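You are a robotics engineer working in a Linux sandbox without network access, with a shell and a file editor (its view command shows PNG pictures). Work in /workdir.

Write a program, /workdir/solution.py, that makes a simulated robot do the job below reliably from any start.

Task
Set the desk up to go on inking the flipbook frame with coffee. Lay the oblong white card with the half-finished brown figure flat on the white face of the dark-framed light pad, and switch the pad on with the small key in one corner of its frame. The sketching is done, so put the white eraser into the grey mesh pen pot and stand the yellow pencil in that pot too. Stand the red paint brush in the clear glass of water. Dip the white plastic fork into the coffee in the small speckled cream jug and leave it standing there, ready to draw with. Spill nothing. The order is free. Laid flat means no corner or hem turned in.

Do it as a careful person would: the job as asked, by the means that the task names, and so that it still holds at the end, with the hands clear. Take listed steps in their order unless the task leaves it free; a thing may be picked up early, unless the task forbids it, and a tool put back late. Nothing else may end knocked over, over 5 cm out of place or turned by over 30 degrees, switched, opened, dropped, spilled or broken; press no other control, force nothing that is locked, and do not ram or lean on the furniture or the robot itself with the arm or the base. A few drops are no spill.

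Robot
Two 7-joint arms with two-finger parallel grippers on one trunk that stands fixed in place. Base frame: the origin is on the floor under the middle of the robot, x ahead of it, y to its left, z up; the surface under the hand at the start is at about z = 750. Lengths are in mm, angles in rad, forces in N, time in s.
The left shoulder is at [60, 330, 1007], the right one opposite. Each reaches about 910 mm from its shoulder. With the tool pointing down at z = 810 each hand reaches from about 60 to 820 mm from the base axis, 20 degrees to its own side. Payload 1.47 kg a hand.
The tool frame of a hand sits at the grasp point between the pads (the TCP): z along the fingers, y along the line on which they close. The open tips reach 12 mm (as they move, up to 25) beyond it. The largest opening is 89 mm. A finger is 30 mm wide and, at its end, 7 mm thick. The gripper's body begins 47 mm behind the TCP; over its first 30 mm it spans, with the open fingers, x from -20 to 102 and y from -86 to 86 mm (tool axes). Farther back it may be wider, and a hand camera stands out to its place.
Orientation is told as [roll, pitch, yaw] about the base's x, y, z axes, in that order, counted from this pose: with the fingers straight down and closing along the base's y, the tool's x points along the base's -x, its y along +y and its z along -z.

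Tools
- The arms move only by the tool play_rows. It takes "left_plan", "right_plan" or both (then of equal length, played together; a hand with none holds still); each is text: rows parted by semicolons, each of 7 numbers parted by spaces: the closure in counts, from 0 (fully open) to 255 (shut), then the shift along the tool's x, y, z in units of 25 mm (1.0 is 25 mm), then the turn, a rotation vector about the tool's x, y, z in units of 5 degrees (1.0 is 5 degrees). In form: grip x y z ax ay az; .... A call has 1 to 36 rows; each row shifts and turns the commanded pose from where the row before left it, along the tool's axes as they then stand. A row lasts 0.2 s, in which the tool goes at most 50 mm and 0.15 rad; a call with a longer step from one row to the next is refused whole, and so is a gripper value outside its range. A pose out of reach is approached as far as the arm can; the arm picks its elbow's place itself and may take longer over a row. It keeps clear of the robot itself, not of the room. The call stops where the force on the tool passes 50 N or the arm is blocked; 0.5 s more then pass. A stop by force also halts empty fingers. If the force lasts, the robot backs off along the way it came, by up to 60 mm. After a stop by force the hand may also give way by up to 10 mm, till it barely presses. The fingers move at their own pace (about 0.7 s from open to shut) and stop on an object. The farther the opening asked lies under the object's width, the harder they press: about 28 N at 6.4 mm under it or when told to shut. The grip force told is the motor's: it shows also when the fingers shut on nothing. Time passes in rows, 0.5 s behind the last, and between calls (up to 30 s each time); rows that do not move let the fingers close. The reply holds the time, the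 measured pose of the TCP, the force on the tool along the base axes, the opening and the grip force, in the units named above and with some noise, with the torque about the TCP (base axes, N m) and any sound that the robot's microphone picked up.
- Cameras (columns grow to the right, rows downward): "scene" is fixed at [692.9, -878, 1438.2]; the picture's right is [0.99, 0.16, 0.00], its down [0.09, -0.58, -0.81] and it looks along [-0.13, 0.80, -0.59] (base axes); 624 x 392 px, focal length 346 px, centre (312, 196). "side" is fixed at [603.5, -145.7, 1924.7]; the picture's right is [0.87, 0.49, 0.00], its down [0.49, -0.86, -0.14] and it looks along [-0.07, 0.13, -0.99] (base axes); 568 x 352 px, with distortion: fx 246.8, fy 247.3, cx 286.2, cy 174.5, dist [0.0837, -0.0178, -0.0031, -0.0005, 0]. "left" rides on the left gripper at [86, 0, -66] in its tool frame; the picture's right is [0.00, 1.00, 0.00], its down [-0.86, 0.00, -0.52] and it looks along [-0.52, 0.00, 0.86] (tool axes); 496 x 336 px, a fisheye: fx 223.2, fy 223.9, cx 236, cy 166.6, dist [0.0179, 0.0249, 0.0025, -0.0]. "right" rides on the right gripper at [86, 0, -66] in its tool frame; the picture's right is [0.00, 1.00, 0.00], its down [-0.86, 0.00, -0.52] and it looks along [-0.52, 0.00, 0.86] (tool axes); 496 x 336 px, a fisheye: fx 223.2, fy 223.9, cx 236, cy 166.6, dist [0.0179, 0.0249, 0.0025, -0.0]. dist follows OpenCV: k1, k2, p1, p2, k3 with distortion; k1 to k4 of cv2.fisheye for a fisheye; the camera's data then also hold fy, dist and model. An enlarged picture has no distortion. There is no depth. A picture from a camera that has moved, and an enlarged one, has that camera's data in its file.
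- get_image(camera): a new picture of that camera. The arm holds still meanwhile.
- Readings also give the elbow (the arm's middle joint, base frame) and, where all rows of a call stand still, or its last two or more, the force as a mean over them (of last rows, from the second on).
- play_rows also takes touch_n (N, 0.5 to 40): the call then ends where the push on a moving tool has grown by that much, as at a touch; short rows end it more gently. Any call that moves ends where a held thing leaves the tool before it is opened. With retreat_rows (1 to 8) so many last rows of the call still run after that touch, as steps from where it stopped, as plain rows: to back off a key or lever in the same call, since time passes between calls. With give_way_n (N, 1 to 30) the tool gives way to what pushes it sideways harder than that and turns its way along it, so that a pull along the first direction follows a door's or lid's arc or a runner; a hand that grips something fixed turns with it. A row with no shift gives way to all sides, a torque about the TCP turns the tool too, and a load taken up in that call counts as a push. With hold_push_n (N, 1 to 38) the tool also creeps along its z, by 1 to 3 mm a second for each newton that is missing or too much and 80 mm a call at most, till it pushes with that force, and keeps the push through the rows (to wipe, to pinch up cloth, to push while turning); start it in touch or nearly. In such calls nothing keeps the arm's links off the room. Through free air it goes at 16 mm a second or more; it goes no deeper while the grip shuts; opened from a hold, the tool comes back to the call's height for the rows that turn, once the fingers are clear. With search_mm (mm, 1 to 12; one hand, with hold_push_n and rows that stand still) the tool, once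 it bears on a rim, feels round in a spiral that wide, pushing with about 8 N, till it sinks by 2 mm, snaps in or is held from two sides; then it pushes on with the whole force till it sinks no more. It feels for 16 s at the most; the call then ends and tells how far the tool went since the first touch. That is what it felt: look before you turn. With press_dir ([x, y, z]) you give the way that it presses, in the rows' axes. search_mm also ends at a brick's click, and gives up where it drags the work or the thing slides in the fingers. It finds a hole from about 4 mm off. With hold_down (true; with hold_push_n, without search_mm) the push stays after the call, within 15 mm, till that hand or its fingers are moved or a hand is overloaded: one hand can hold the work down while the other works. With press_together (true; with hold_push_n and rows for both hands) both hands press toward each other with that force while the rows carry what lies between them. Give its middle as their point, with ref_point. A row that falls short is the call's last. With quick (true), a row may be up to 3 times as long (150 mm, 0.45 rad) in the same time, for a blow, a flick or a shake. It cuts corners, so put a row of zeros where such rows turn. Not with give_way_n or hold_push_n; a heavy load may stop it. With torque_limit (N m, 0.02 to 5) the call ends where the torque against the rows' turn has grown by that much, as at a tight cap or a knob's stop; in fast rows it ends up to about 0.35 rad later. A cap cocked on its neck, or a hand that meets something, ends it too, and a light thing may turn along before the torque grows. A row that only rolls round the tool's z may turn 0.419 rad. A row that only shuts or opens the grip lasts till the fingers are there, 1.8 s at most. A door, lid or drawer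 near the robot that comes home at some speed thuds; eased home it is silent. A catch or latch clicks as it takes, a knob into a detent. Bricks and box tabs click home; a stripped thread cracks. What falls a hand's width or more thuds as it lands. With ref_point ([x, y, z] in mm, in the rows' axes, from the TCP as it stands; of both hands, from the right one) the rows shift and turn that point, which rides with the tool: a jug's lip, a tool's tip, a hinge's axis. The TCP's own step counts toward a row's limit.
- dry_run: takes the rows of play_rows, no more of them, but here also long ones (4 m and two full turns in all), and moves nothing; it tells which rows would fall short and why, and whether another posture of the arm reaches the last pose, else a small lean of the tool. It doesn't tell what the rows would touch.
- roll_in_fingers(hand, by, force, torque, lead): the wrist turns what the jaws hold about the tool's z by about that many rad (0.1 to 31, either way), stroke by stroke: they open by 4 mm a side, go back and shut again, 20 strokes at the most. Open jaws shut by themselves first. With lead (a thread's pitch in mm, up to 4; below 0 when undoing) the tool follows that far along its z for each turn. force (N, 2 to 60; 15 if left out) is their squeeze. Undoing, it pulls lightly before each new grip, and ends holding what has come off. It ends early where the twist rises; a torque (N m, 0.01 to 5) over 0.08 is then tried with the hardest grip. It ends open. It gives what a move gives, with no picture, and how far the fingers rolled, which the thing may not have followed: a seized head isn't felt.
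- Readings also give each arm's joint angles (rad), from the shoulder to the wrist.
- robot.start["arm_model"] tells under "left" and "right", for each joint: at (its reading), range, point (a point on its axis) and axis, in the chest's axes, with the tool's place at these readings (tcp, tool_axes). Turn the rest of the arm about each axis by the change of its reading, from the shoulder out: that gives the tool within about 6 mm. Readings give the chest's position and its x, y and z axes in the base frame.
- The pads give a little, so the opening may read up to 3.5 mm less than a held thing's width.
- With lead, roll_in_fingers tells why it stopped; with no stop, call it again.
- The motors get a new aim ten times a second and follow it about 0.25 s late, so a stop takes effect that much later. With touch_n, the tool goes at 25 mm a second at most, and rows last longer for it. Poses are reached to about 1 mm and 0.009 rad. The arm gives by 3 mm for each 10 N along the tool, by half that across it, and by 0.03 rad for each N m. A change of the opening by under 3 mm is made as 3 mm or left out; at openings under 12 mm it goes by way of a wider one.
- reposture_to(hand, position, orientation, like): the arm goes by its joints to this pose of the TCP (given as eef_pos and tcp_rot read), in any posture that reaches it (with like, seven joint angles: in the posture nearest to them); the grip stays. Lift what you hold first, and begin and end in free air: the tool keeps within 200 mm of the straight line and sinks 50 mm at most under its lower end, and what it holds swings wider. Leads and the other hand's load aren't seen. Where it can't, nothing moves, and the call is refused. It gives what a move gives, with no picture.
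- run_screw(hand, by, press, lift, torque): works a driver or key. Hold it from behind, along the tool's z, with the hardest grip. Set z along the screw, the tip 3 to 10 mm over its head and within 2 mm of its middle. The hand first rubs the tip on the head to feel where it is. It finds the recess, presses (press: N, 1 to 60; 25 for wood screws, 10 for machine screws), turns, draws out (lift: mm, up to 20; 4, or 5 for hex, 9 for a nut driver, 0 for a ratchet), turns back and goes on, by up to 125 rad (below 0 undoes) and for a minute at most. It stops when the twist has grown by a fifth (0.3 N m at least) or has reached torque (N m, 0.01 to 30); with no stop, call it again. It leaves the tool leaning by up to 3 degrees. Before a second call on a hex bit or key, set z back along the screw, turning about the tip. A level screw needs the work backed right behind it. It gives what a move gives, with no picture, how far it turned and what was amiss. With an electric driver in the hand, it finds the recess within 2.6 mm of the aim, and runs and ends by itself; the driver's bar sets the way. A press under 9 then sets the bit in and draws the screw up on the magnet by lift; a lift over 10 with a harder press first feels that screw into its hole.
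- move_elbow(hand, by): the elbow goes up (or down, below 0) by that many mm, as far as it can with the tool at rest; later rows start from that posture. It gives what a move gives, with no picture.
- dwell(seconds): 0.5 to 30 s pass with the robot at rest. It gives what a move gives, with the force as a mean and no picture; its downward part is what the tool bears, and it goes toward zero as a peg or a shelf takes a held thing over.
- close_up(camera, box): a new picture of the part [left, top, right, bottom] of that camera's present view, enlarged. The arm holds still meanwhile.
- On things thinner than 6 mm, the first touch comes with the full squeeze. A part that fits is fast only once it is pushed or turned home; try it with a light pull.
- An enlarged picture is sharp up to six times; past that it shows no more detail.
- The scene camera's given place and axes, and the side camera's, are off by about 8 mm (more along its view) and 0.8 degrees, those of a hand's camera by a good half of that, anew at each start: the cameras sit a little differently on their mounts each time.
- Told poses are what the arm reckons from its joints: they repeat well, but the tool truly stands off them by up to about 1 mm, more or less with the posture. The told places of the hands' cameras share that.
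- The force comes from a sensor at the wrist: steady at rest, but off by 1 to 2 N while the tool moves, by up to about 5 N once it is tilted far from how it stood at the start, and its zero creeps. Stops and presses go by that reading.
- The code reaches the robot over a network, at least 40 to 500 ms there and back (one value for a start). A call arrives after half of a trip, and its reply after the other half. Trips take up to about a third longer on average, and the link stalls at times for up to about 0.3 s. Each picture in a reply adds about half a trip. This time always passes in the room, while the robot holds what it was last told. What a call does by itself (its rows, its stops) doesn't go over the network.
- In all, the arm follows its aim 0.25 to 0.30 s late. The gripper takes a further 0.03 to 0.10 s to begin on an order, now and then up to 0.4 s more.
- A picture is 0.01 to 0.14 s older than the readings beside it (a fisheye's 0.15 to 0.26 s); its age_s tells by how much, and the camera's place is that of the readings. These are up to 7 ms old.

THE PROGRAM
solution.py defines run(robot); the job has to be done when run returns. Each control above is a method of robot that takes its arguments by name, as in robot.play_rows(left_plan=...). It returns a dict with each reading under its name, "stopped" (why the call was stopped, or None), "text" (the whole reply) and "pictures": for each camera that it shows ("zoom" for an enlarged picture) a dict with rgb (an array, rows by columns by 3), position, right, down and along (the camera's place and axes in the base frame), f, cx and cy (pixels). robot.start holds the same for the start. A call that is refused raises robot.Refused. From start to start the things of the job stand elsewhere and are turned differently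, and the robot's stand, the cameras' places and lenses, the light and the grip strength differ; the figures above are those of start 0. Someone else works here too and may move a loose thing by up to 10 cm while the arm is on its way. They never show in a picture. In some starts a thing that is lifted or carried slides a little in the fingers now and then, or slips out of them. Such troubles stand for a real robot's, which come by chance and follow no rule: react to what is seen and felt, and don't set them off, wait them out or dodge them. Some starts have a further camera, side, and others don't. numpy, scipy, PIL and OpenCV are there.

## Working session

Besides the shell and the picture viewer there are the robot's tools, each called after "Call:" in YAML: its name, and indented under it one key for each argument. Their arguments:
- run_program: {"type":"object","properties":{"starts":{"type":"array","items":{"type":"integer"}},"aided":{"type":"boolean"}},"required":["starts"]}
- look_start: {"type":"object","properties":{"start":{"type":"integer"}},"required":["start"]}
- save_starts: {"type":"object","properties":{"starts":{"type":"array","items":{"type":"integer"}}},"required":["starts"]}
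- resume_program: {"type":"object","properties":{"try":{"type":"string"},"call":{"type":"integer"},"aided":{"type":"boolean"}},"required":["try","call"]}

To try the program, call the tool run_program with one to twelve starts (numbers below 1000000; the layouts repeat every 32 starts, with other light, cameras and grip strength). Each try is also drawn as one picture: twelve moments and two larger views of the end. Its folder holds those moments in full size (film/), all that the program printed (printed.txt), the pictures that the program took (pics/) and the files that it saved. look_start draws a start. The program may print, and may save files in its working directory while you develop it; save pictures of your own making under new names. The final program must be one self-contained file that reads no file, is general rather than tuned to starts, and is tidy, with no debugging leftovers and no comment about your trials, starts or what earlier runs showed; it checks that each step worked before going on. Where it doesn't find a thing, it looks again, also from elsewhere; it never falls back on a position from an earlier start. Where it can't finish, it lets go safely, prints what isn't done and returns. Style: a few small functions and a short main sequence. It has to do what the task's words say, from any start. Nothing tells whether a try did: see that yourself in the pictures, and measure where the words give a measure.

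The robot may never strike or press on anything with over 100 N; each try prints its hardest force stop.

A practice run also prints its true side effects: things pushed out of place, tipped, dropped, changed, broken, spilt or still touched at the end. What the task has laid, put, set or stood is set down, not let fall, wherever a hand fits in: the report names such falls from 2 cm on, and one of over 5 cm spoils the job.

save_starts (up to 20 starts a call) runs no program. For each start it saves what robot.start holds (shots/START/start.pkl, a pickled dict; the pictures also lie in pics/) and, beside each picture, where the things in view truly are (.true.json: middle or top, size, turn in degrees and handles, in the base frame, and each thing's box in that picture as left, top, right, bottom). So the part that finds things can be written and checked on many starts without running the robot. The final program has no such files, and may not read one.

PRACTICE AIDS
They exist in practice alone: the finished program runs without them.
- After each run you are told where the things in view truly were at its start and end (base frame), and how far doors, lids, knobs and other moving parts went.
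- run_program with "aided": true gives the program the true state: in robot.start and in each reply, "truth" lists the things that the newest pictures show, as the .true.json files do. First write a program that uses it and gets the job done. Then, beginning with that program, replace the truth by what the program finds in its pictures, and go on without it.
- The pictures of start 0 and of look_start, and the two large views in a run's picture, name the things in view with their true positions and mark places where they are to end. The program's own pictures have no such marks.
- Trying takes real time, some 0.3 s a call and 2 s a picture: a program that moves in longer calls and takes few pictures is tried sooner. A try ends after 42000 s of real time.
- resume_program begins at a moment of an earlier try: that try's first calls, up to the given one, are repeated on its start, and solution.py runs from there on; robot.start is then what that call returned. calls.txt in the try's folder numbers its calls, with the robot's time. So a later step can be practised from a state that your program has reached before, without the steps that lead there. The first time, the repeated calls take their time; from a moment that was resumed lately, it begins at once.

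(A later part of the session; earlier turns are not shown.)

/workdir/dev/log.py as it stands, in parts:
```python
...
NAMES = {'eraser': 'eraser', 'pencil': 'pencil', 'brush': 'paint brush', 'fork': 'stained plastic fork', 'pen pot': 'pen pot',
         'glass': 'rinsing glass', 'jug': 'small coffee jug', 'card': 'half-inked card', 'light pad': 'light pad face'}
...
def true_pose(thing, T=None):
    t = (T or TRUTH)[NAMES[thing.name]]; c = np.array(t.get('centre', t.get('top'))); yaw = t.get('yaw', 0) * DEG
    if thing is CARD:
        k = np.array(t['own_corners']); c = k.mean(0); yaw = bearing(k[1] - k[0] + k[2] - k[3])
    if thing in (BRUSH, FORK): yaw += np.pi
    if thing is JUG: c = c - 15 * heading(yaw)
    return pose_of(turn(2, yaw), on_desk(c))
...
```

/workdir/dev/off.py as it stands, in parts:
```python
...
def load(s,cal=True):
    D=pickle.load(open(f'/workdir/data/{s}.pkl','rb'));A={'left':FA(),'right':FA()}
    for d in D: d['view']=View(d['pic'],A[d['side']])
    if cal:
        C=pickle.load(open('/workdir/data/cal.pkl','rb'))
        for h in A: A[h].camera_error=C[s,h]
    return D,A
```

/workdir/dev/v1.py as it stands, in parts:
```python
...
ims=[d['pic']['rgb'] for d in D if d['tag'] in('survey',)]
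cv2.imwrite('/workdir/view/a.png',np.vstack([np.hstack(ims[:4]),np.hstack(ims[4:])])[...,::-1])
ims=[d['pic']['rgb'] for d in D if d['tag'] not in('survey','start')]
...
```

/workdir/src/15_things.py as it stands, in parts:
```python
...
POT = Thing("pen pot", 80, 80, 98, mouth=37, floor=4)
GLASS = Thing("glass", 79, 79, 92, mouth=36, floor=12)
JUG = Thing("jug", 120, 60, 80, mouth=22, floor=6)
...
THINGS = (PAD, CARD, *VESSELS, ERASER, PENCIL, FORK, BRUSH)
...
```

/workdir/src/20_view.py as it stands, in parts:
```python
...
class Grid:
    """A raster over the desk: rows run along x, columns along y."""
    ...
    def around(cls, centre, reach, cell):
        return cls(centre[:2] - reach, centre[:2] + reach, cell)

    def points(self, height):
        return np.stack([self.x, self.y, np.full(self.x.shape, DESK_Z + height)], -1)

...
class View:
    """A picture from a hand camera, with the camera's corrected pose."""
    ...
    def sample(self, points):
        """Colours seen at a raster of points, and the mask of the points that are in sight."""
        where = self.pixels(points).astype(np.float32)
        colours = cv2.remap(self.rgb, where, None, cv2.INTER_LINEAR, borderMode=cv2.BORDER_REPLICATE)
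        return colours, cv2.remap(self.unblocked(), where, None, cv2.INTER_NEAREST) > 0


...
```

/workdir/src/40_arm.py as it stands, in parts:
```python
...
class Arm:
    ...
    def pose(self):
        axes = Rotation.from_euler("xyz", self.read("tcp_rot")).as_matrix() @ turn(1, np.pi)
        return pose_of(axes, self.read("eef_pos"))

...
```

Call:
run_program:
  starts: [7,14,13,2,15,6]
  aided: true

```text
start 7: the program ran to its end; ended at 400 s after 246 calls; force stops 0; side effects: none; picture: runs/013_start7/film.png
truly, at the start (base frame, mm): half-inked card middle [660.0, -20.0, 750.0], its own corners [[612.0, 56.0, 750.0], [612.0, -96.0, 750.0], [708.0, -96.0, 750.0], [708.0, 56.0, 750.0]], 100% lying open; light pad face top [725.0, 220.0, 759.0], turned -90.0 degrees; eraser middle [561.0, -152.0, 755.0], turned 58.0 degrees; pen pot middle [466.0, 322.0, 799.0], turned 20.0 degrees; pencil middle [379.0, -125.0, 754.0], turned -129.0 degrees; paint brush middle [830.0, -317.0, 753.0], turned -166.0 degrees; rinsing glass middle [554.0, -507.0, 796.0], turned -94.0 degrees; stained plastic fork middle [550.0, -349.0, 756.0], turned 174.0 degrees; small coffee jug middle [792.0, -107.0, 790.0], turned 172.0 degrees
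truly, at the end (base frame, mm): half-inked card middle [724.0, 219.0, 759.0], its own corners [[673.0, 294.0, 759.0], [679.0, 141.0, 759.0], [775.0, 145.0, 759.0], [770.0, 297.0, 759.0]], 100% lying open; light pad face top [725.0, 220.0, 759.0], turned -90.0 degrees; light pad power key middle [803.0, 117.0, 759.0], slid to -0.0 (shut 0.0, open 2.0); eraser middle [470.0, 331.0, 759.0], turned 64.0 degrees; pen pot middle [466.0, 322.0, 799.0], turned 20.0 degrees; pencil middle [478.0, 336.0, 828.0], turned -123.0 degrees; paint brush middle [552.0, -534.0, 834.0], turned -87.0 degrees; rinsing glass middle [554.0, -507.0, 796.0], turned -94.0 degrees; stained plastic fork middle [820.0, -114.0, 824.0], turned -32.0 degrees; small coffee jug middle [791.0, -107.0, 790.0], turned 171.0 degrees
truly, parts that move: lens flap turns from 0 (shut) to 150 (open) degrees: 0 at the start, 0 to 0 on the way, 0 at the end; camera carriage slides from -160 (shut) to 40 (open) mm: -0.1 at the start, -0.1 to -0.1 on the way, -0.1 at the end; light pad power key slides from 0 (shut) to 2 (open) mm: -0 at the start, -0 to 1 on the way, -0 at the end; green clip tab turns from 0 (shut) to 32 (open) degrees: -0 at the start, -0 to -0 on the way, -0 at the end; key lamp switch turns from -8 (shut) to 8 (open) degrees: 8 at the start, 8 to 8 on the way, 8 at the end; desk fan speed dial turns from 0 (shut) to 120 (open) degrees: 0 at the start, 0 to 0 on the way, 0 at the end; dial turns from 0 (shut) to 355 (open) degrees: 0 at the start, 0 to 0 on the way, 0 at the end; desk fan vanes turns from 0 (shut) to 180 (open) degrees: 0 at the start, 0 to 0 on the way, 0 at the end

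start 14: the program ran to its end; ended at 322 s after 196 calls; force stops 0; side effects: none; picture: runs/013_start14/film.png
truly, at the start (base frame, mm): half-inked card middle [510.0, 30.0, 750.0], its own corners [[462.0, 106.0, 750.0], [462.0, -46.0, 750.0], [558.0, -46.0, 750.0], [558.0, 106.0, 750.0]], 100% lying open; light pad face top [575.0, 270.0, 759.0], turned -90.0 degrees; eraser middle [258.0, 4.0, 755.0], turned 27.0 degrees; pen pot middle [358.0, 343.0, 799.0], turned -150.0 degrees; pencil middle [372.0, 116.0, 754.0], turned 33.0 degrees; paint brush middle [780.0, -333.0, 753.0], turned -126.0 degrees; rinsing glass middle [447.0, -454.0, 796.0], turned 6.0 degrees; stained plastic fork middle [583.0, -59.0, 756.0], turned 131.0 degrees; small coffee jug middle [598.0, -252.0, 790.0], turned -6.0 degrees; light pad middle [575.0, 270.0, 754.0], turned -90.0 degrees
truly, at the end (base frame, mm): half-inked card middle [199.0, 109.0, 750.0], its own corners [[153.0, 186.0, 750.0], [150.0, 34.0, 750.0], [246.0, 32.0, 750.0], [249.0, 184.0, 750.0]], 100% lying open; light pad face top [575.0, 270.0, 759.0], turned -90.0 degrees; light pad power key middle [653.0, 167.0, 759.0], slid to -0.0 (shut 0.0, open 2.0); eraser middle [366.0, 349.0, 759.0], turned 40.0 degrees; pen pot middle [358.0, 342.0, 799.0], turned -149.0 degrees; pencil middle [354.0, 359.0, 826.0], turned 75.0 degrees; paint brush middle [471.0, -464.0, 834.0], turned -29.0 degrees; rinsing glass middle [447.0, -454.0, 796.0], turned 6.0 degrees; stained plastic fork middle [575.0, -234.0, 822.0], turned 119.0 degrees; small coffee jug middle [598.0, -252.0, 790.0], turned -6.0 degrees; lens flap middle [717.0, 550.0, 1081.0], turned to 0.0 degrees (shut 0.0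, open 150.0); shutter button middle [722.0, 522.0, 1159.0], slid to -0.0 (shut 0.0, open 3.0); camera power dial middle [722.0, 578.0, 1165.0], turned to 0.0 degrees (shut 0.0, open 60.0); camera carriage middle [758.0, 549.0, 1131.0], slid to -0.1 (shut -160.0, open 40.0); paper napkin middle [520.0, -600.0, 750.0], its own corners [[443.0, -550.0, 750.0], [470.0, -677.0, 750.0], [597.0, -650.0, 751.0], [570.0, -523.0, 751.0]], 100% lying open
truly, parts that move: lens flap turns from 0 (shut) to 150 (open) degrees: 0 at the start, 0 to 0 on the way, 0 at the end; shutter button slides from 0 (shut) to 3 (open) mm: -0 at the start, -0 to -0 on the way, -0 at the end; camera carriage slides from -160 (shut) to 40 (open) mm: -0.1 at the start, -0.1 to -0.1 on the way, -0.1 at the end; light pad power key slides from 0 (shut) to 2 (open) mm: -0 at the start, -0 to 0.9 on the way, -0 at the end; green clip tab turns from 0 (shut) to 32 (open) degrees: -0 at the start, -0 to -0 on the way, -0 at the end; camera power dial turns from 0 (shut) to 60 (open) degrees: 0 at the start, 0 to 0 on the way, 0 at the end; key lamp switch turns from -8 (shut) to 8 (open) degrees: 8 at the start, 8 to 8 on the way, 8 at the end; dial turns from 0 (shut) to 355 (open) degrees: 0 at the start, 0 to 0 on the way, 0 at the end

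start 13: the program ran to its end; ended at 341 s after 223 calls; force stops 0; side effects: none; picture: runs/013_start13/film.png
truly, at the start (base frame, mm): half-inked card middle [610.0, -20.0, 750.0], its own corners [[562.0, 56.0, 750.0], [562.0, -96.0, 750.0], [658.0, -96.0, 750.0], [658.0, 56.0, 750.0]], 100% lying open; light pad face top [675.0, 220.0, 759.0], turned -90.0 degrees; eraser middle [512.0, -121.0, 755.0], turned -37.0 degrees; pen pot middle [541.0, 42.0, 799.0], turned -101.0 degrees; pencil middle [363.0, 50.0, 754.0], turned 101.0 degrees; paint brush middle [680.0, -465.0, 753.0], turned 119.0 degrees; rinsing glass middle [361.0, -202.0, 796.0], turned 106.0 degrees; stained plastic fork middle [735.0, -24.0, 756.0], turned 67.0 degrees; small coffee jug middle [606.0, -285.0, 790.0], turned 34.0 degrees
truly, at the end (base frame, mm): half-inked card middle [611.0, -20.0, 750.0], its own corners [[562.0, 56.0, 750.0], [562.0, -97.0, 750.0], [659.0, -97.0, 750.0], [659.0, 56.0, 750.0]], 100% lying open; light pad face top [675.0, 220.0, 759.0], turned -90.0 degrees; light pad power key middle [753.0, 117.0, 759.0], slid to -0.0 (shut 0.0, open 2.0); eraser middle [535.0, 50.0, 760.0], turned -57.0 degrees; pen pot middle [540.0, 41.0, 799.0], turned -102.0 degrees; pencil middle [535.0, 55.0, 826.0], turned 118.0 degrees; paint brush middle [366.0, -176.0, 834.0], turned 85.0 degrees; rinsing glass middle [361.0, -202.0, 796.0], turned 106.0 degrees; stained plastic fork middle [585.0, -277.0, 822.0], turned 120.0 degrees; small coffee jug middle [606.0, -285.0, 790.0], turned 34.0 degrees
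truly, parts that move: lens flap turns from 0 (shut) to 150 (open) degrees: 0 at the start, 0 to 0 on the way, 0 at the end; camera carriage slides from -160 (shut) to 40 (open) mm: -0.1 at the start, -0.1 to -0.1 on the way, -0.1 at the end; camera power dial turns from 0 (shut) to 60 (open) degrees: 0 at the start, 0 to 0 on the way, 0 at the end; light pad power key slides from 0 (shut) to 2 (open) mm: -0 at the start, -0 to 1 on the way, -0 at the end; green clip tab turns from 0 (shut) to 32 (open) degrees: -0 at the start, -0 to -0 on the way, -0 at the end; desk fan speed dial turns from 0 (shut) to 120 (open) degrees: 0 at the start, 0 to 0 on the way, 0 at the end; desk fan vanes turns from 0 (shut) to 180 (open) degrees: 0 at the start, 0 to 0 on the way, 0 at the end; dial turns from 0 (shut) to 355 (open) degrees: 0 at the start, 0 to 0 on the way, 0 at the end

start 2: the program ran to its end; ended at 364 s after 241 calls; force stops 0; side effects: none; picture: runs/013_start2/film.png
truly, at the start (base frame, mm): half-inked card middle [660.0, -70.0, 750.0], its own corners [[611.0, 5.0, 750.0], [613.0, -147.0, 750.0], [709.0, -146.0, 750.0], [708.0, 6.0, 750.0]], 100% lying open; light pad face top [725.0, 170.0, 759.0], turned -90.0 degrees; eraser middle [569.0, 30.0, 755.0], turned 21.0 degrees; pen pot middle [505.0, 118.0, 799.0], turned -152.0 degrees; pencil middle [570.0, -93.0, 754.0], turned -149.0 degrees; paint brush middle [617.0, -552.0, 753.0], turned -134.0 degrees; rinsing glass middle [409.0, -506.0, 796.0], turned -50.0 degrees; stained plastic fork middle [848.0, -272.0, 756.0], turned -1.0 degrees; small coffee jug middle [680.0, -410.0, 790.0], turned -98.0 degrees
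truly, at the end (base frame, mm): half-inked card middle [726.0, 171.0, 759.0], its own corners [[678.0, 247.0, 759.0], [677.0, 95.0, 759.0], [773.0, 94.0, 759.0], [775.0, 246.0, 759.0]], 100% lying open; light pad face top [725.0, 170.0, 759.0], turned -90.0 degrees; light pad power key middle [803.0, 67.0, 759.0], slid to -0.0 (shut 0.0, open 2.0); eraser middle [499.0, 109.0, 772.0], turned 55.0 degrees; pen pot middle [505.0, 118.0, 799.0], turned -152.0 degrees; pencil middle [490.0, 118.0, 826.0], turned -162.0 degrees; paint brush middle [393.0, -527.0, 834.0], turned -124.0 degrees; rinsing glass middle [409.0, -506.0, 796.0], turned -50.0 degrees; stained plastic fork middle [682.0, -414.0, 822.0], turned -91.0 degrees; small coffee jug middle [680.0, -410.0, 790.0], turned -98.0 degrees
truly, parts that move: lens flap turns from 0 (shut) to 150 (open) degrees: 0 at the start, 0 to 0 on the way, 0 at the end; camera carriage slides from -160 (shut) to 40 (open) mm: -0.1 at the start, -0.1 to -0.1 on the way, -0.1 at the end; camera power dial turns from 0 (shut) to 60 (open) degrees: 0 at the start, 0 to 0 on the way, 0 at the end; light pad power key slides from 0 (shut) to 2 (open) mm: -0 at the start, -0 to 0.9 on the way, -0 at the end; green clip tab turns from 0 (shut) to 32 (open) degrees: -0 at the start, -0 to -0 on the way, -0 at the end; desk fan speed dial turns from 0 (shut) to 120 (open) degrees: 0 at the start, 0 to 0 on the way, 0 at the end; key lamp switch turns from -8 (shut) to 8 (open) degrees: 8 at the start, 8 to 8 on the way, 8 at the end; dial turns from 0 (shut) to 355 (open) degrees: 0 at the start, 0 to 0 on the way, 0 at the end

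start 15: the program ran to its end; ended at 596 s after 328 calls; force stops 0; side effects: none; picture: runs/013_start15/film.png
truly, at the start (base frame, mm): half-inked card middle [610.0, -20.0, 750.0], its own corners [[562.0, 56.0, 750.0], [562.0, -97.0, 750.0], [659.0, -97.0, 750.0], [659.0, 56.0, 750.0]], 100% lying open; light pad face top [675.0, 220.0, 759.0], turned -90.0 degrees; eraser middle [373.0, 104.0, 755.0], turned 66.0 degrees; pen pot middle [476.0, 271.0, 799.0], turned 57.0 degrees; pencil middle [541.0, -23.0, 754.0], turned 44.0 degrees; paint brush middle [805.0, -332.0, 753.0], turned 101.0 degrees; rinsing glass middle [355.0, -311.0, 796.0], turned -10.0 degrees; stained plastic fork middle [352.0, -132.0, 756.0], turned 49.0 degrees; small coffee jug middle [585.0, -350.0, 790.0], turned -123.0 degrees
truly, at the end (base frame, mm): half-inked card middle [674.0, 219.0, 759.0], its own corners [[621.0, 292.0, 759.0], [631.0, 140.0, 759.0], [727.0, 146.0, 759.0], [717.0, 298.0, 759.0]], 100% lying open; light pad face top [675.0, 220.0, 759.0], turned -90.0 degrees; light pad power key middle [753.0, 117.0, 759.0], slid to -0.0 (shut 0.0, open 2.0); eraser middle [471.0, 262.0, 759.0], turned 68.0 degrees; pen pot middle [475.0, 272.0, 799.0], turned 56.0 degrees; pencil middle [473.0, 254.0, 827.0], turned 85.0 degrees; paint brush middle [828.0, -326.0, 753.0], turned 112.0 degrees; rinsing glass middle [355.0, -311.0, 796.0], turned -10.0 degrees; stained plastic fork middle [597.0, -324.0, 822.0], turned 90.0 degrees; small coffee jug middle [587.0, -354.0, 790.0], turned -128.0 degrees
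truly, parts that move: lens flap turns from 0 (shut) to 150 (open) degrees: 0 at the start, 0 to 0 on the way, 0 at the end; shutter button slides from 0 (shut) to 3 (open) mm: -0 at the start, -0 to -0 on the way, -0 at the end; camera carriage slides from -160 (shut) to 40 (open) mm: -0.1 at the start, -0.1 to -0.1 on the way, -0.1 at the end; light pad power key slides from 0 (shut) to 2 (open) mm: -0 at the start, -0 to 1 on the way, -0 at the end; green clip tab turns from 0 (shut) to 32 (open) degrees: -0 at the start, -0 to -0 on the way, -0 at the end; key lamp switch turns from -8 (shut) to 8 (open) degrees: 8 at the start, 8 to 8 on the way, 8 at the end; dial turns from 0 (shut) to 355 (open) degrees: 0 at the start, 0 to 0 on the way, 0 at the end; desk fan speed dial turns from 0 (shut) to 120 (open) degrees: 0 at the start, 0 to 0 on the way, 0 at the end

start 6: the program ran to its end; ended at 341 s after 222 calls; force stops 0; side effects: none; picture: runs/013_start6/film.png
truly, at the start (base frame, mm): half-inked card middle [660.0, -20.0, 750.0], its own corners [[612.0, 56.0, 750.0], [612.0, -96.0, 750.0], [708.0, -96.0, 750.0], [708.0, 56.0, 750.0]], 100% lying open; light pad face top [725.0, 220.0, 759.0], turned -90.0 degrees; eraser middle [377.0, 131.0, 755.0], turned -91.0 degrees; pen pot middle [448.0, 396.0, 799.0], turned -108.0 degrees; pencil middle [788.0, 21.0, 754.0], turned -17.0 degrees; paint brush middle [748.0, -466.0, 753.0], turned -57.0 degrees; rinsing glass middle [396.0, -455.0, 796.0], turned -42.0 degrees; stained plastic fork middle [579.0, -141.0, 756.0], turned -113.0 degrees; small coffee jug middle [899.0, -337.0, 790.0], turned 70.0 degrees
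truly, at the end (base frame, mm): half-inked card middle [725.0, 222.0, 759.0], its own corners [[676.0, 298.0, 759.0], [677.0, 146.0, 759.0], [773.0, 146.0, 759.0], [772.0, 299.0, 759.0]], 100% lying open; light pad face top [725.0, 220.0, 759.0], turned -90.0 degrees; light pad power key middle [803.0, 117.0, 759.0], slid to -0.0 (shut 0.0, open 2.0); eraser middle [448.0, 387.0, 759.0], turned -86.0 degrees; pen pot middle [448.0, 396.0, 799.0], turned -108.0 degrees; pencil middle [448.0, 379.0, 828.0], turned 93.0 degrees; paint brush middle [393.0, -481.0, 834.0], turned -90.0 degrees; rinsing glass middle [396.0, -455.0, 796.0], turned -42.0 degrees; stained plastic fork middle [910.0, -360.0, 822.0], turned -30.0 degrees; small coffee jug middle [899.0, -337.0, 790.0], turned 70.0 degrees
truly, parts that move: lens flap turns from 0 (shut) to 150 (open) degrees: 0 at the start, 0 to 0 on the way, 0 at the end; camera carriage slides from -160 (shut) to 40 (open) mm: -0.1 at the start, -0.1 to -0.1 on the way, -0.1 at the end; camera power dial turns from 0 (shut) to 60 (open) degrees: 0 at the start, 0 to 0 on the way, 0 at the end; light pad power key slides from 0 (shut) to 2 (open) mm: -0 at the start, -0 to 1 on the way, -0 at the end; green clip tab turns from 0 (shut) to 32 (open) degrees: -0 at the start, -0 to -0 on the way, -0 at the end; desk fan speed dial turns from 0 (shut) to 120 (open) degrees: 0 at the start, 0 to 0 on the way, 0 at the end; desk fan vanes turns from 0 (shut) to 180 (open) degrees: 0 at the start, 0 to 0 on the way, 0 at the end; dial turns from 0 (shut) to 355 (open) degrees: 0 at the start, 0 to 0 on the way, 0 at the end
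```

```bash
cd /workdir; cut -c1-170 runs/013_start7/notes.txt; for s in 14 13 15 2 6; do echo == $s; grep -E "FAIL|MOVED|STOP|REFUS|CAR|card|pinch|cpu|thud|dry|SHIFT" runs/013_start$s/notes.txt | cut -c1-190; done
```

```text
[19s #1] play_rows heard: click
[19s #1] key left True -1.9 [-0.6 -0.4  1.5]
[40s #4] PLAN eraser left 50.0 2.0 [ 0.5  1.  -0.1  1.1  1.   1.3 -2. ]
[52s #5] touch -1.1 [-0.9 -0.6  2.9]
[53s #5] shut 18.5 28.1 [-0.5 -0.2  4.1]
[57s #6] inhand eraser True w 18.5 [1.4 0.1 0.3] tilt 50 want 49.9 [883.0, 928.0]
[63s #7] inhand eraser True w 18.5 [0.6 0.7 0.6] tilt 50 want 50.0 [883.0, 928.0]
[69s #7] play_rows STOPPED stopped in row 25 (left hand): the held thing left the tool; the commanded pose is now the measured one
[69s #7] FAILED eraser stopped in row 25 (left hand): the held thing left the tool; the commanded pose is now the measured one
[69s #7] at [463.9 321.5 842.8] [-0.  0. -1.] [ 0.8 -0.  -0.8  2.4 -0.   0.7 -2. ]
[82s #9] MOVED eraser [ 561. -152.] [470. 331.] 6.0
[82s #9] FAILED eraser the eraser lies out of reach
[102s #11] PLAN fork right 28.0 156.0 [ 0.4  0.  -0.5  2.7 -0.7 -0.1  0.7]
[103s #12] MOVED fork [ 550. -349.] [ 606. -361.] 0.0
[103s #12] FAILED fork the fork is no longer where it lay
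[112s #14] MOVED fork [ 550. -349.] [ 606. -361.] 0.0
[114s #14] PLAN fork right 28.0 -114.0 [ 0.2  0.2 -0.2  2.5  0.1 -0.   0. ]
[123s #15] touch 1.5 [-0.6 -0.1  1.5]
[124s #15] shut 12.8 27.3 [0.  0.2 2.5]
[129s #15] play_rows heard: thud, thud
[129s #15] play_rows STOPPED stopped in row 21 (right hand): the held thing left the tool; the commanded pose is now the measured one
[129s #15] FAILED fork stopped in row 21 (right hand): the held thing left the tool; the commanded pose is now the measured one
[129s #15] at [ 609.  -306.4  979.3] [ 0.4  0.7 -0.6] [-0.3  0.1  0.1  2.1  1.1  1.   1.2]
[141s #17] MOVED fork [ 606. -361.] [ 641. -356.] 96.0
[145s #17] PLAN fork right 28.0 60.0 [-0.5  0.7  0.3  1.6  0.3  1.1 -2. ]
[153s #18] touch 1.4 [-0.9  0.3  2. ]
[155s #18] shut 12.4 28.2 [1.3 0.1 2.3]
[160s #19] inhand fork True w 12.4 [ 2.   2.2 -0.8] tilt 105 want 80.3 [852.0, 1002.0]
[164s #20] inhand fork True w 12.4 [ 3.7  2.5 -1.5] tilt 105 want 80.4 [851.0, 1001.0]
[174s #20] rise 2.7 [-0.3 -0.4  1.2]
[177s #21] inhand fork True w 12.4 [ 3.5  2.6 -1.5] tilt 117 want 68.6 [757.0, 898.0]
[186s #22] END fork [820.0, -114.0, 824.0] 118 [754.0, 895.0]
[204s #24] PLAN brush right 55.0 76.0 [ 0.3  0.7 -0.4  1.7  2.2  0.4 -2.1]
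[215s #25] touch 2.2 [-1.5 -0.4  4.2]
[216s #25] shut 5.2 26.1 [-0.2 -2.   4.2]
[222s #26] inhand brush True w 4.8 [ 3.8  2.5 -1.3] tilt 75 want 76.1 [863.0, 1043.0]
[226s #27] inhand brush True w 4.8 [ 2.6  2.2 -0.5] tilt 75 want 76.4 [864.0, 1045.0]
[235s #27] rise 2.8 [-0.2  0.3  0.4]
[240s #28] inhand brush True w 4.8 [ 3.5  1.4 -0.6] tilt 56 want 57.4 [762.0, 919.0]
[253s #29] END brush [552.0, -534.0, 834.0] 52 [760.0, 909.0]
[270s #31] PLAN pencil left 55.0 9.0 [ 0.8  0.6 -0.4  1.8  1.2  1.4 -2.4]
[282s #32] touch -0.2 [ 0.1 -1.2  2.8]
[284s #32] shut 8.0 28.0 [ 0.8 -0.5  3.6]
[288s #33] inhand pencil True w 8.0 [1.4 0.9 0.9] tilt 78 want 78.2 [873.0, 1046.0]
[293s #34] inhand pencil True w 8.0 [0.8 0.4 0.6] tilt 79 want 78.2 [875.0, 1048.0]
[303s #34] rise 12.4 [0.1 0.1 0.7]
[305s #35] inhand pencil True w 7.1 [ 0.7 -0.3  1.8] tilt 76 want 73.4 [765.0, 935.0]
[314s #36] END pencil [478.0, 336.0, 828.0] 61 [753.0, 903.0]
[318s #37] CARD [660. -20.] -90.0 -216.0 750.0
[349s #38] CARD [348.2 -18.5] -90.6 -357.5 750.0
[352s #38] CARRY left 1.1 40.0 849.3 [ 2.5  0.1 -1.2  2.6 -1.3  0.8  0.8]
[359s #39] at pinch False [ 0.3 -1.   0.1] [-0.9 -0.7  0.7]
[362s #39] card width 1.7
[364s #40] card in hand [-76.5   0.2  12.3  75.5  -0.1  12.2  76.7   6.3 107.5 -76.4   6.8 109. ]
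[370s #41] card in hand [-76.3   0.8  12.   75.7   0.2  11.2  76.    1.7 107.6 -76.1   0.6 108.9]
[382s #42] CARD [727.  219.5] -50.1 -19.6 759.0
[397s #43] CARD [724.2 219.2] -87.9 16.5 759.0
[400s #43] cpu 6.8 wall 434.7
== 14
[270s #30] MOVED card [510.  30.] [514.5  35. ] 3.4
[270s #30] CARD [514.5  35. ] -86.6 -213.7 750.0
[307s #31] CARD [199.5 109. ] -91.1 -357.0 750.0
[307s #31] FAILED card the left arm has no free way
[310s #32] CARD [199.5 109. ] -91.1 -357.0 750.0
[310s #32] FAILED card the left arm has no free way
[313s #33] CARD [199.5 109. ] -91.1 -357.0 750.0
[313s #33] FAILED card the left arm has no free way
[316s #34] CARD [199.5 109. ] -91.1 -357.0 750.0
[316s #34] FAILED card the left arm has no free way
[322s #34] cpu 6.4 wall 332.2
== 13
[231s #24] SHIFT fork left 3.3 [475. 390.] 14.2
[261s #27] MOVED fork [475. 390.] [479. 383.] -7.2
[321s #33] CARD [610.5 -20.5] -90.0 -216.5 750.0
[321s #33] FAILED card the right arm has no free way
[326s #34] CARD [610.5 -20.5] -90.0 -216.5 750.0
[326s #34] FAILED card the right arm has no free way
[329s #35] CARD [610.5 -20.5] -90.0 -216.5 750.0
[329s #35] FAILED card the right arm has no free way
[333s #36] CARD [610.5 -20.5] -90.0 -216.5 750.0
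[333s #36] FAILED card the right arm has no free way
[341s #36] cpu 12.2 wall 329.8
== 15
[138s #12] play_rows heard: thud, thud
[138s #12] play_rows STOPPED stopped in row 7 (right hand): the held thing left the tool; the commanded pose is now the measured one
[138s #12] FAILED fork stopped in row 7 (right hand): the held thing left the tool; the commanded pose is now the measured one
[156s #14] MOVED fork [ 352. -132.] [ 624. -250.] 4.0
[194s #17] MOVED jug [ 593.2 -337.4] [ 596.2 -342.2] -5.0
[237s #21] SHIFT brush right 3.2 [ 670. -260.] -39.3
[252s #22] FAILED brush the brush is not in the fingers
[272s #24] MOVED brush [ 805. -332.] [ 811. -331.] 2.0
[279s #24] SHIFT brush right 3.2 [ 670. -260.] -39.3
[294s #25] FAILED brush the brush is not in the fingers
[317s #27] MOVED brush [ 811. -331.] [ 815. -330.] 2.0
[325s #27] SHIFT brush right 3.2 [ 670. -260.] -39.3
[341s #28] FAILED brush the brush is not in the fingers
[365s #30] MOVED brush [ 815. -330.] [ 823. -328.] 5.0
[372s #30] SHIFT brush right 3.2 [ 670. -260.] -39.3
[388s #31] FAILED brush the brush is not in the fingers
[438s #35] play_rows heard: thud, thud
[438s #35] play_rows STOPPED stopped in row 7 (left hand): the held thing left the tool; the commanded pose is now the measured one
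[438s #35] FAILED pencil stopped in row 7 (left hand): the held thing left the tool; the commanded pose is now the measured one
[452s #37] MOVED pencil [541. -23.] [462. -15.] 30.0
[510s #43] CARD [610.5 -20.5] -90.0 -216.5 750.0
[533s #44] MOVED card [298.  -20.5] [301.5 -21.5] 4.1
[533s #44] CARD [301.5 -21.5] -85.9 -358.9 750.0
[537s #44] CARRY left 1.1 40.0 849.3 [ 2.   0.1 -0.5  2.5 -1.1  1.   0.9]
[545s #45] at pinch False [ 0.6  1.4 -0.4] [ 0.3  0.  -0.2]
[549s #45] card width 1.5
[550s #46] card in hand [-74.4   0.   11.6  78.    0.4  11.7  77.4   7.5 107.8 -74.9   6.5 108.5]
[557s #47] card in hand [-75.3   1.8  11.9  77.3   2.5  12.   77.1   2.  108.2 -75.4   3.8 108.2]
[575s #48] CARD [676.  221.5] -50.1 -18.6 759.0
[592s #49] CARD [674. 219.] -86.2 14.1 759.0
[595s #49] cpu 7.1 wall 584.7
== 2
[193s #24] SHIFT fork right 2.9 [ 525. -195.] 62.0
[224s #27] MOVED fork [ 525. -195.] [ 524. -192.] 2.0
[283s #33] CARD [660.2 -70.5] -89.4 -217.0 750.0
[311s #34] CARD [349.5 -70. ] -91.1 -357.0 750.0
[315s #34] CARRY left 2.4 -60.0 999.3 [-0.5 -0.5  1.8  2.5 -0.9  0.5  0.6]
[321s #35] at pinch False [-0.5 -0.6 -0.4] [ 0.9  0.5 -0.2]
[326s #35] card width 1.5
[327s #36] card in hand [-77.4   0.5  12.1  75.6  -0.5  12.8  75.3   5.9 108.1 -76.7   7.  108.8]
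[334s #37] card in hand [-77.8   0.1  12.9  75.3   0.3  12.3  74.6   0.3 109.2 -77.7  -0.4 108.8]
[347s #38] MOVED card [725. 170.] [725.8 167.8] -59.8
[347s #38] CARD [725.8 167.8] -149.8 -22.6 759.0
[361s #39] CARD [725.8 170.5] -90.6 18.5 759.0
[364s #39] cpu 4.3 wall 401.0
== 6
[86s #10] SHIFT brush right 0.3 [ 720. -455.] 35.1
[285s #33] CARD [660. -20.] -90.0 -216.0 750.0
[304s #34] MOVED card [348. -20.] [352.5 -20. ] -5.6
[304s #34] CARD [352.5 -20. ] -95.6 -359.7 750.0
[308s #34] CARRY left 0.1 0.0 849.3 [ 2.9  0.3 -1.7  2.6 -1.3  0.6  0.8]
[314s #35] at pinch False [ 0.3 -0.9 -0.6] [ 0.1 -1.  -0.1]
[318s #35] card width 1.6
[319s #36] card in hand [-77.9  -0.2  12.1  74.8  -0.8  11.8  74.7   6.4 108.  -78.1   6.3 107.6]
[325s #37] card in hand [-78.    0.8  11.6  75.    1.1  12.1  75.2   1.3 108.8 -77.8   1.  108.2]
[338s #38] MOVED card [725. 220.] [724.5 222.2] 0.4
[338s #38] CARD [724.5 222.2] -89.6 19.0 759.0
[341s #38] cpu 5.9 wall 364.8
```

```bash
cd /workdir; grep -v "inhand" runs/013_start15/notes.txt | sed -n 1,32p | cut -c1-150; for s in 2 13; do grep -A3 SHIFT runs/013_start$s/notes.txt| cut -c1-150; done; grep -h -E "rise|depth|key " runs/013_*/notes.txt | cut -d' ' -f3-8 | tr '\n' ';'
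```

```text
[21s #1] play_rows heard: click
[21s #1] key left True -0.5 [-0.2  0.   1.1]
[44s #4] PLAN eraser left 60.0 -6.0 [ 1.3  0.5 -0.2  2.  -0.7  1.5  2.6]
[57s #5] touch 0.2 [-0.3 -0.3  2.7]
[59s #5] shut 18.3 27.7 [-0.5 -0.7  6.4]
[79s #7] eraser depth 117.0 [ 0.5 -0.4  0.5]
[90s #8] END eraser [471.0, 262.0, 759.0] 0 [754.0, 765.0]
[115s #10] PLAN fork right 55.0 41.0 [ 1.2  0.9 -0.7  1.4  0.2  1.9  2.7]
[128s #11] touch 0.1 [ 0.  -0.4  1.4]
[130s #11] shut 12.5 28.0 [0.3 0.1 0.9]
[138s #12] play_rows heard: thud, thud
[138s #12] play_rows STOPPED stopped in row 7 (right hand): the held thing left the tool; the commanded pose is now the measured one
[138s #12] FAILED fork stopped in row 7 (right hand): the held thing left the tool; the commanded pose is now the measured one
[138s #12] at [ 531.9 -258.1  991.6] [-0.   0.4 -0.9] [ 1.6 -0.4 -1.5  2.   0.1  1.1  1.6]
[156s #14] MOVED fork [ 352. -132.] [ 624. -250.] 4.0
[169s #14] PLAN fork right 28.0 37.0 [ 0.4  1.  -0.1  0.9 -0.2  1.6  2.5]
[183s #15] touch -0.2 [-0.5 -0.5  3.2]
[184s #15] shut 12.7 28.2 [-0.4  0.   4.6]
[194s #17] MOVED jug [ 593.2 -337.4] [ 596.2 -342.2] -5.0
[204s #17] rise 0.8 [-1.3  1.8 -2.6]
[219s #19] END fork [597.0, -324.0, 822.0] 60 [752.0, 891.0]
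[237s #21] SHIFT brush right 3.2 [ 670. -260.] -39.3
[250s #22] touch -0.1 [-0.4  2.2  2.4]
[252s #22] shut 0.0 21.9 [-0.8  3.   7.1]
[252s #22] FAILED brush the brush is not in the fingers
[252s #22] at [ 788.7 -271.7  781.2] [ 0.6 -0.5 -0.6] [ 0.1  0.9  0.1  1.4 -1.4  0.8  2. ]
[272s #24] MOVED brush [ 805. -332.] [ 811. -331.] 2.0
[279s #24] SHIFT brush right 3.2 [ 670. -260.] -39.3
[293s #25] touch -0.1 [0.  2.7 2.1]
[294s #25] shut 0.0 22.1 [1.3 3.1 6.1]
[294s #25] FAILED brush the brush is not in the fingers
[294s #25] at [ 793.3 -270.2  781.3] [ 0.6 -0.5 -0.6] [ 0.2  0.9  0.   1.4 -1.3  0.7  2. ]
[193s #24] SHIFT fork right 2.9 [ 525. -195.] 62.0
[203s #25] touch 0.0 [-0.8 -0.6  1.7]
[204s #25] shut 10.4 27.9 [-1.  -0.3  3. ]
[211s #26] inhand fork True w 10.4 [ 1.1  1.  -0.8] tilt 7 want 0.1 [765.0, 780.0]
[231s #24] SHIFT fork left 3.3 [475. 390.] 14.2
[240s #25] touch 0.0 [-0.3 -0.1  1.8]
[242s #25] shut 13.3 27.9 [ 0.5 -0.4  4. ]
[250s #26] inhand fork True w 13.3 [ 0.2 -6.4 -1.2] tilt 17 want 0.2 [763.0, 781.0]
key left True -1.6 [ 0.;eraser depth 116.0 [ 0.1 ;rise 0.4 [-1.7  3.1 ;rise 1.1 [-1.   1.4;rise -0.0 [-0.8  0.8 ;key left True -1.6 [-0.6 ;eraser depth 115.4 [-0.3  0.;rise 0.5 [ 0.4 -0.1 ;rise 2.2 [0.3 0.1 0.3];rise -0.4 [ 0.7  0.2;key left True -0.5 [-0.2 ;eraser depth 117.0 [ 0.5 -0.4;rise 0.8 [-1.3  1.8 -2.6];rise 13.1 [0.3 0.1 0.2];key left True -1.3 [0.9 0.1;eraser depth 115.9 [0.6 0.2 0.3];rise 0.7 [ 0.2  0.;rise 1.9 [0.  0. ;rise -0.7 [ 0.3 -0.5 -0.3];key left True -0.8 [-0.9 ;eraser depth 116.4 [ 0.1 -0.3;rise -0.3 [ 1.2 -0.4 ;rise -0.0 [ 2.5 -0.9 ;rise 12.1 [ 0.3 -0.3 -0.2];key left True -1.9 [-0.6 -0.4;rise 2.7 [-0.3 -0.4  1.2];rise 2.8 [-0.2  0.3 ;rise 12.4 [0.1 0.1 0.7];
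```

```bash
cd /workdir; cat > dev/v2.py <<'E'
import pickle,sys,cv2,numpy as np
D=pickle.load(open(f'/workdir/runs/{sys.argv[1]}/data.pkl','rb'))
idx=[int(a) for a in sys.argv[3:]] or range(len(D)); S=int(sys.argv[2]); n=max(1,min(len(idx),2000//S))
ims=[]
for i in idx:
    p=D[i]['pic']['rgb']; im=np.zeros((S,S,3),np.uint8); h=p.shape[0]*S//p.shape[1]
    im[:h]=cv2.resize(p,(S,h),interpolation=cv2.INTER_AREA)[:S]; cv2.putText(im,str(i),(2,14),0,.5,(0,255,0)); ims.append(im)
while len(ims)%n: ims.append(ims[0]*0)
cv2.imwrite('/workdir/view/a.png',np.vstack([np.hstack(ims[k:k+n]) for k in range(0,len(ims),n)])[...,::-1])
E
python dev/v2.py 013_start7 330 0 1 4 6 8 11 19 21 24 26 28 31 33 35 37 39 41 42
```

```text
(no output)
```

View /workdir/view/a.png

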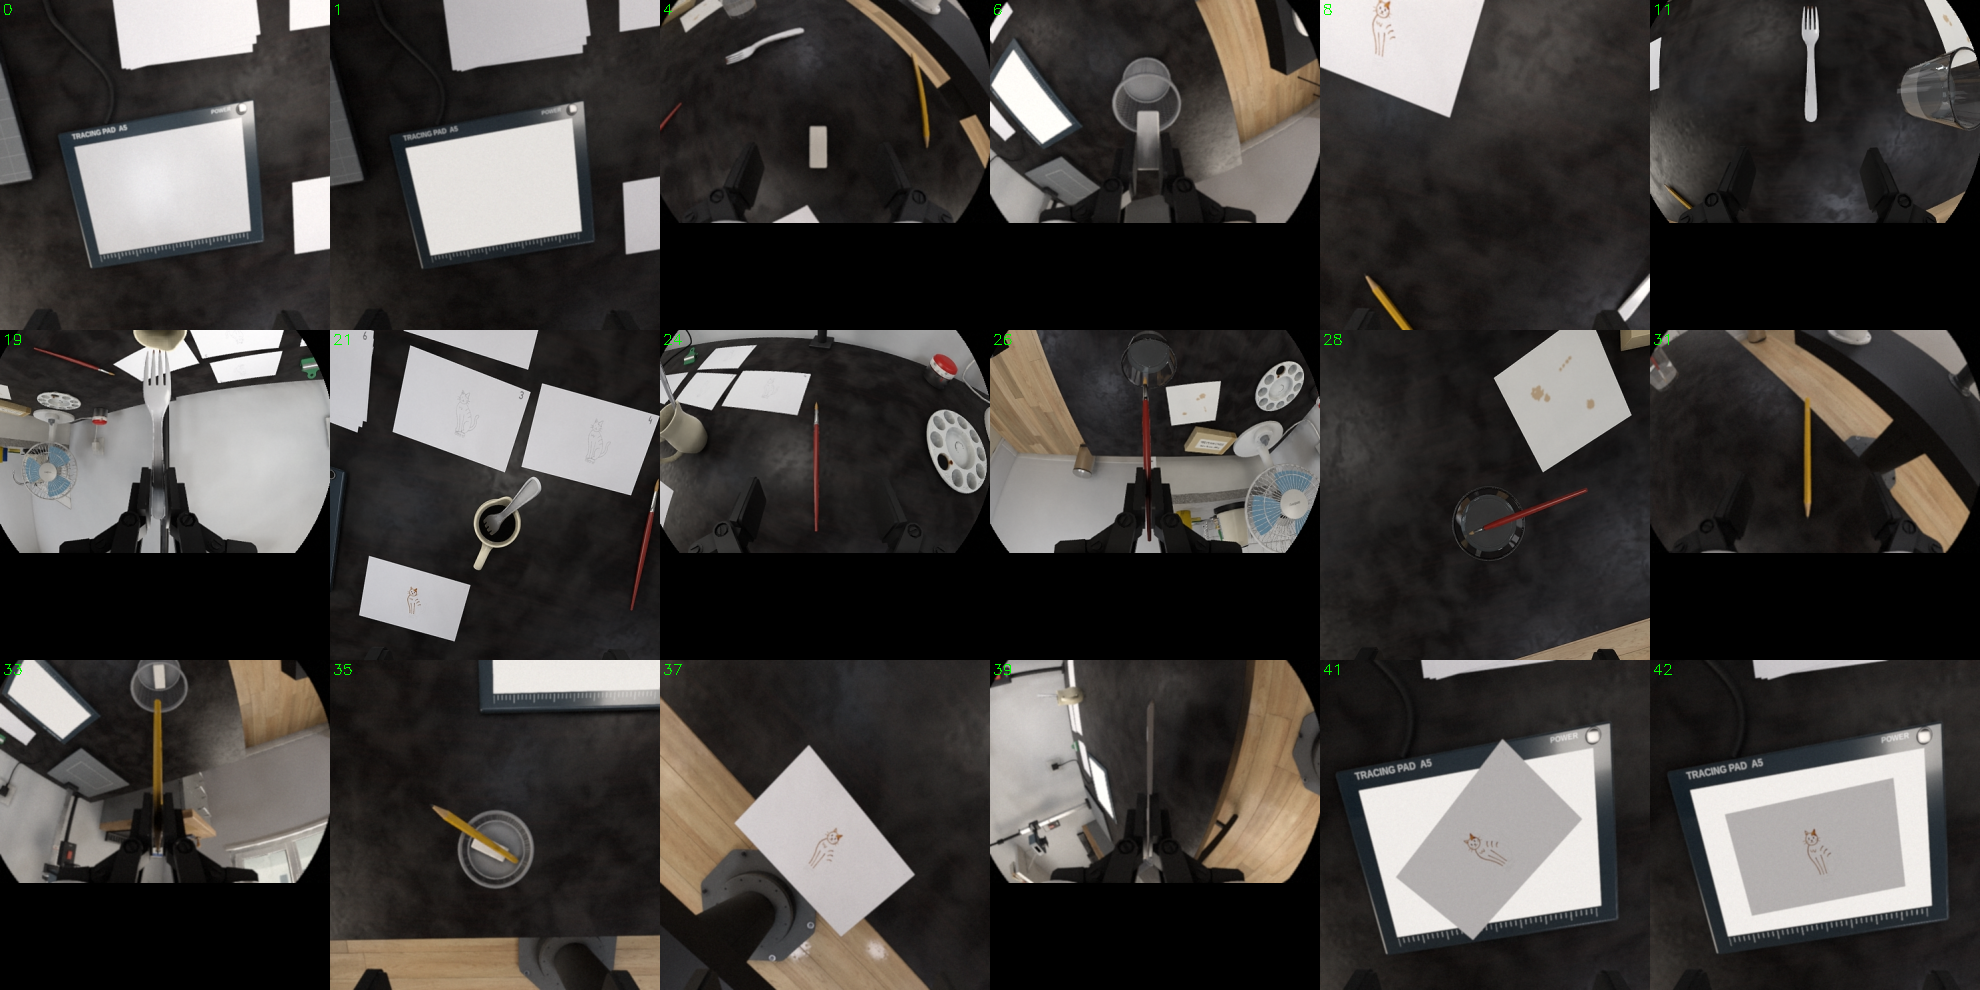

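```bash
cd /workdir; cat > dev/off.py <<'E'
import pickle,glob,time,sys,types
src=''.join(open(f).read() for f in sorted(glob.glob('/workdir/src/*.py')))+open('/workdir/dev/log.py').read()
exec(src)
class FA:
    def __init__(s): s.camera_error=np.eye(4); s.w=89
    def read(s,n): return s.w
STARTS=sorted(int(f.split('/')[-1][:-4]) for f in glob.glob('/workdir/data/[0-9]*.pkl'))
def load(s,cal=True):
    old=isinstance(s,int)
    D=pickle.load(open(f'/workdir/data/{s}.pkl' if old else f'/workdir/runs/{s}/data.pkl','rb'));A={'left':FA(),'right':FA()}
    for d in D: A[d['side']].w=d.get('opening',89); d['view']=View(d['pic'],A[d['side']])
    if cal:
        C=pickle.load(open('/workdir/data/cal.pkl','rb')); n=s if old else int(s.split('start')[1])
        for h in A:
            own=[d['cal'] for d in D if d['side']==h and 'cal' in d and np.abs(d['cal']-np.eye(4)).max()>0]
            A[h].camera_error=own[-1] if own else C.get((n,h),np.eye(4))
    return D,A
def sheet(ims,n,name='a'):
    ims=list(ims)
    while len(ims)%n: ims.append(ims[0]*0)
    cv2.imwrite(f'/workdir/view/{name}.png',np.clip(np.vstack([np.hstack(ims[k:k+n]) for k in range(0,len(ims),n)]),0,255)[...,::-1].astype(np.uint8))
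BY={t.name:t for t in THINGS}; BYT={NAMES[t.name]:t for t in THINGS}
E
cat > dev/v3.py <<'E'
exec(open('/workdir/dev/off.py').read())
rows=[[] for _ in range(7)]
for s in STARTS:
    D,A=load(s);T=D[-1]['truth'];V=[d['view'] for d in D if d['tag'] in('start','survey')]
    k=0
    for th,hs in ((GLASS,(0,55)),(POT,(4,)),(JUG,(60,))):
        g=Grid.around(true_pose(th,T)[:,3],70,140/160)
        for h in hs:
            acc=0;W=1e-9
            for v in V:
                c,m=v.sample(g.points(h)); w=(m/np.linalg.norm(g.points(h)-v.pose[:3,3],axis=2)**4*1e10)[...,None]; acc=acc+c*w;W=W+w
            rows[k].append(255*(acc/W/255)**.6);k+=1
        v=[d['view'] for d in D if d['tag']==NAMES[th.name]][0]
        rows[k].append(255*(v.sample(g.points(th.height))[0]/255)**.6);k+=1
sheet(sum(rows,[]),12)
E
python dev/v3.py
```

```text
Traceback (most recent call last):
  File "/workdir/dev/v3.py", line 15, in <module>
    sheet(sum(rows,[]),12)
    ~~~~~^^^^^^^^^^^^^^^^^
  File "<string>", line 21, in sheet
ValueError: all the input array dimensions except for the concatenation axis must match exactly, but along dimension 1, the array at index 0 has size 1920 and the array at index 5 has size 1922
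```

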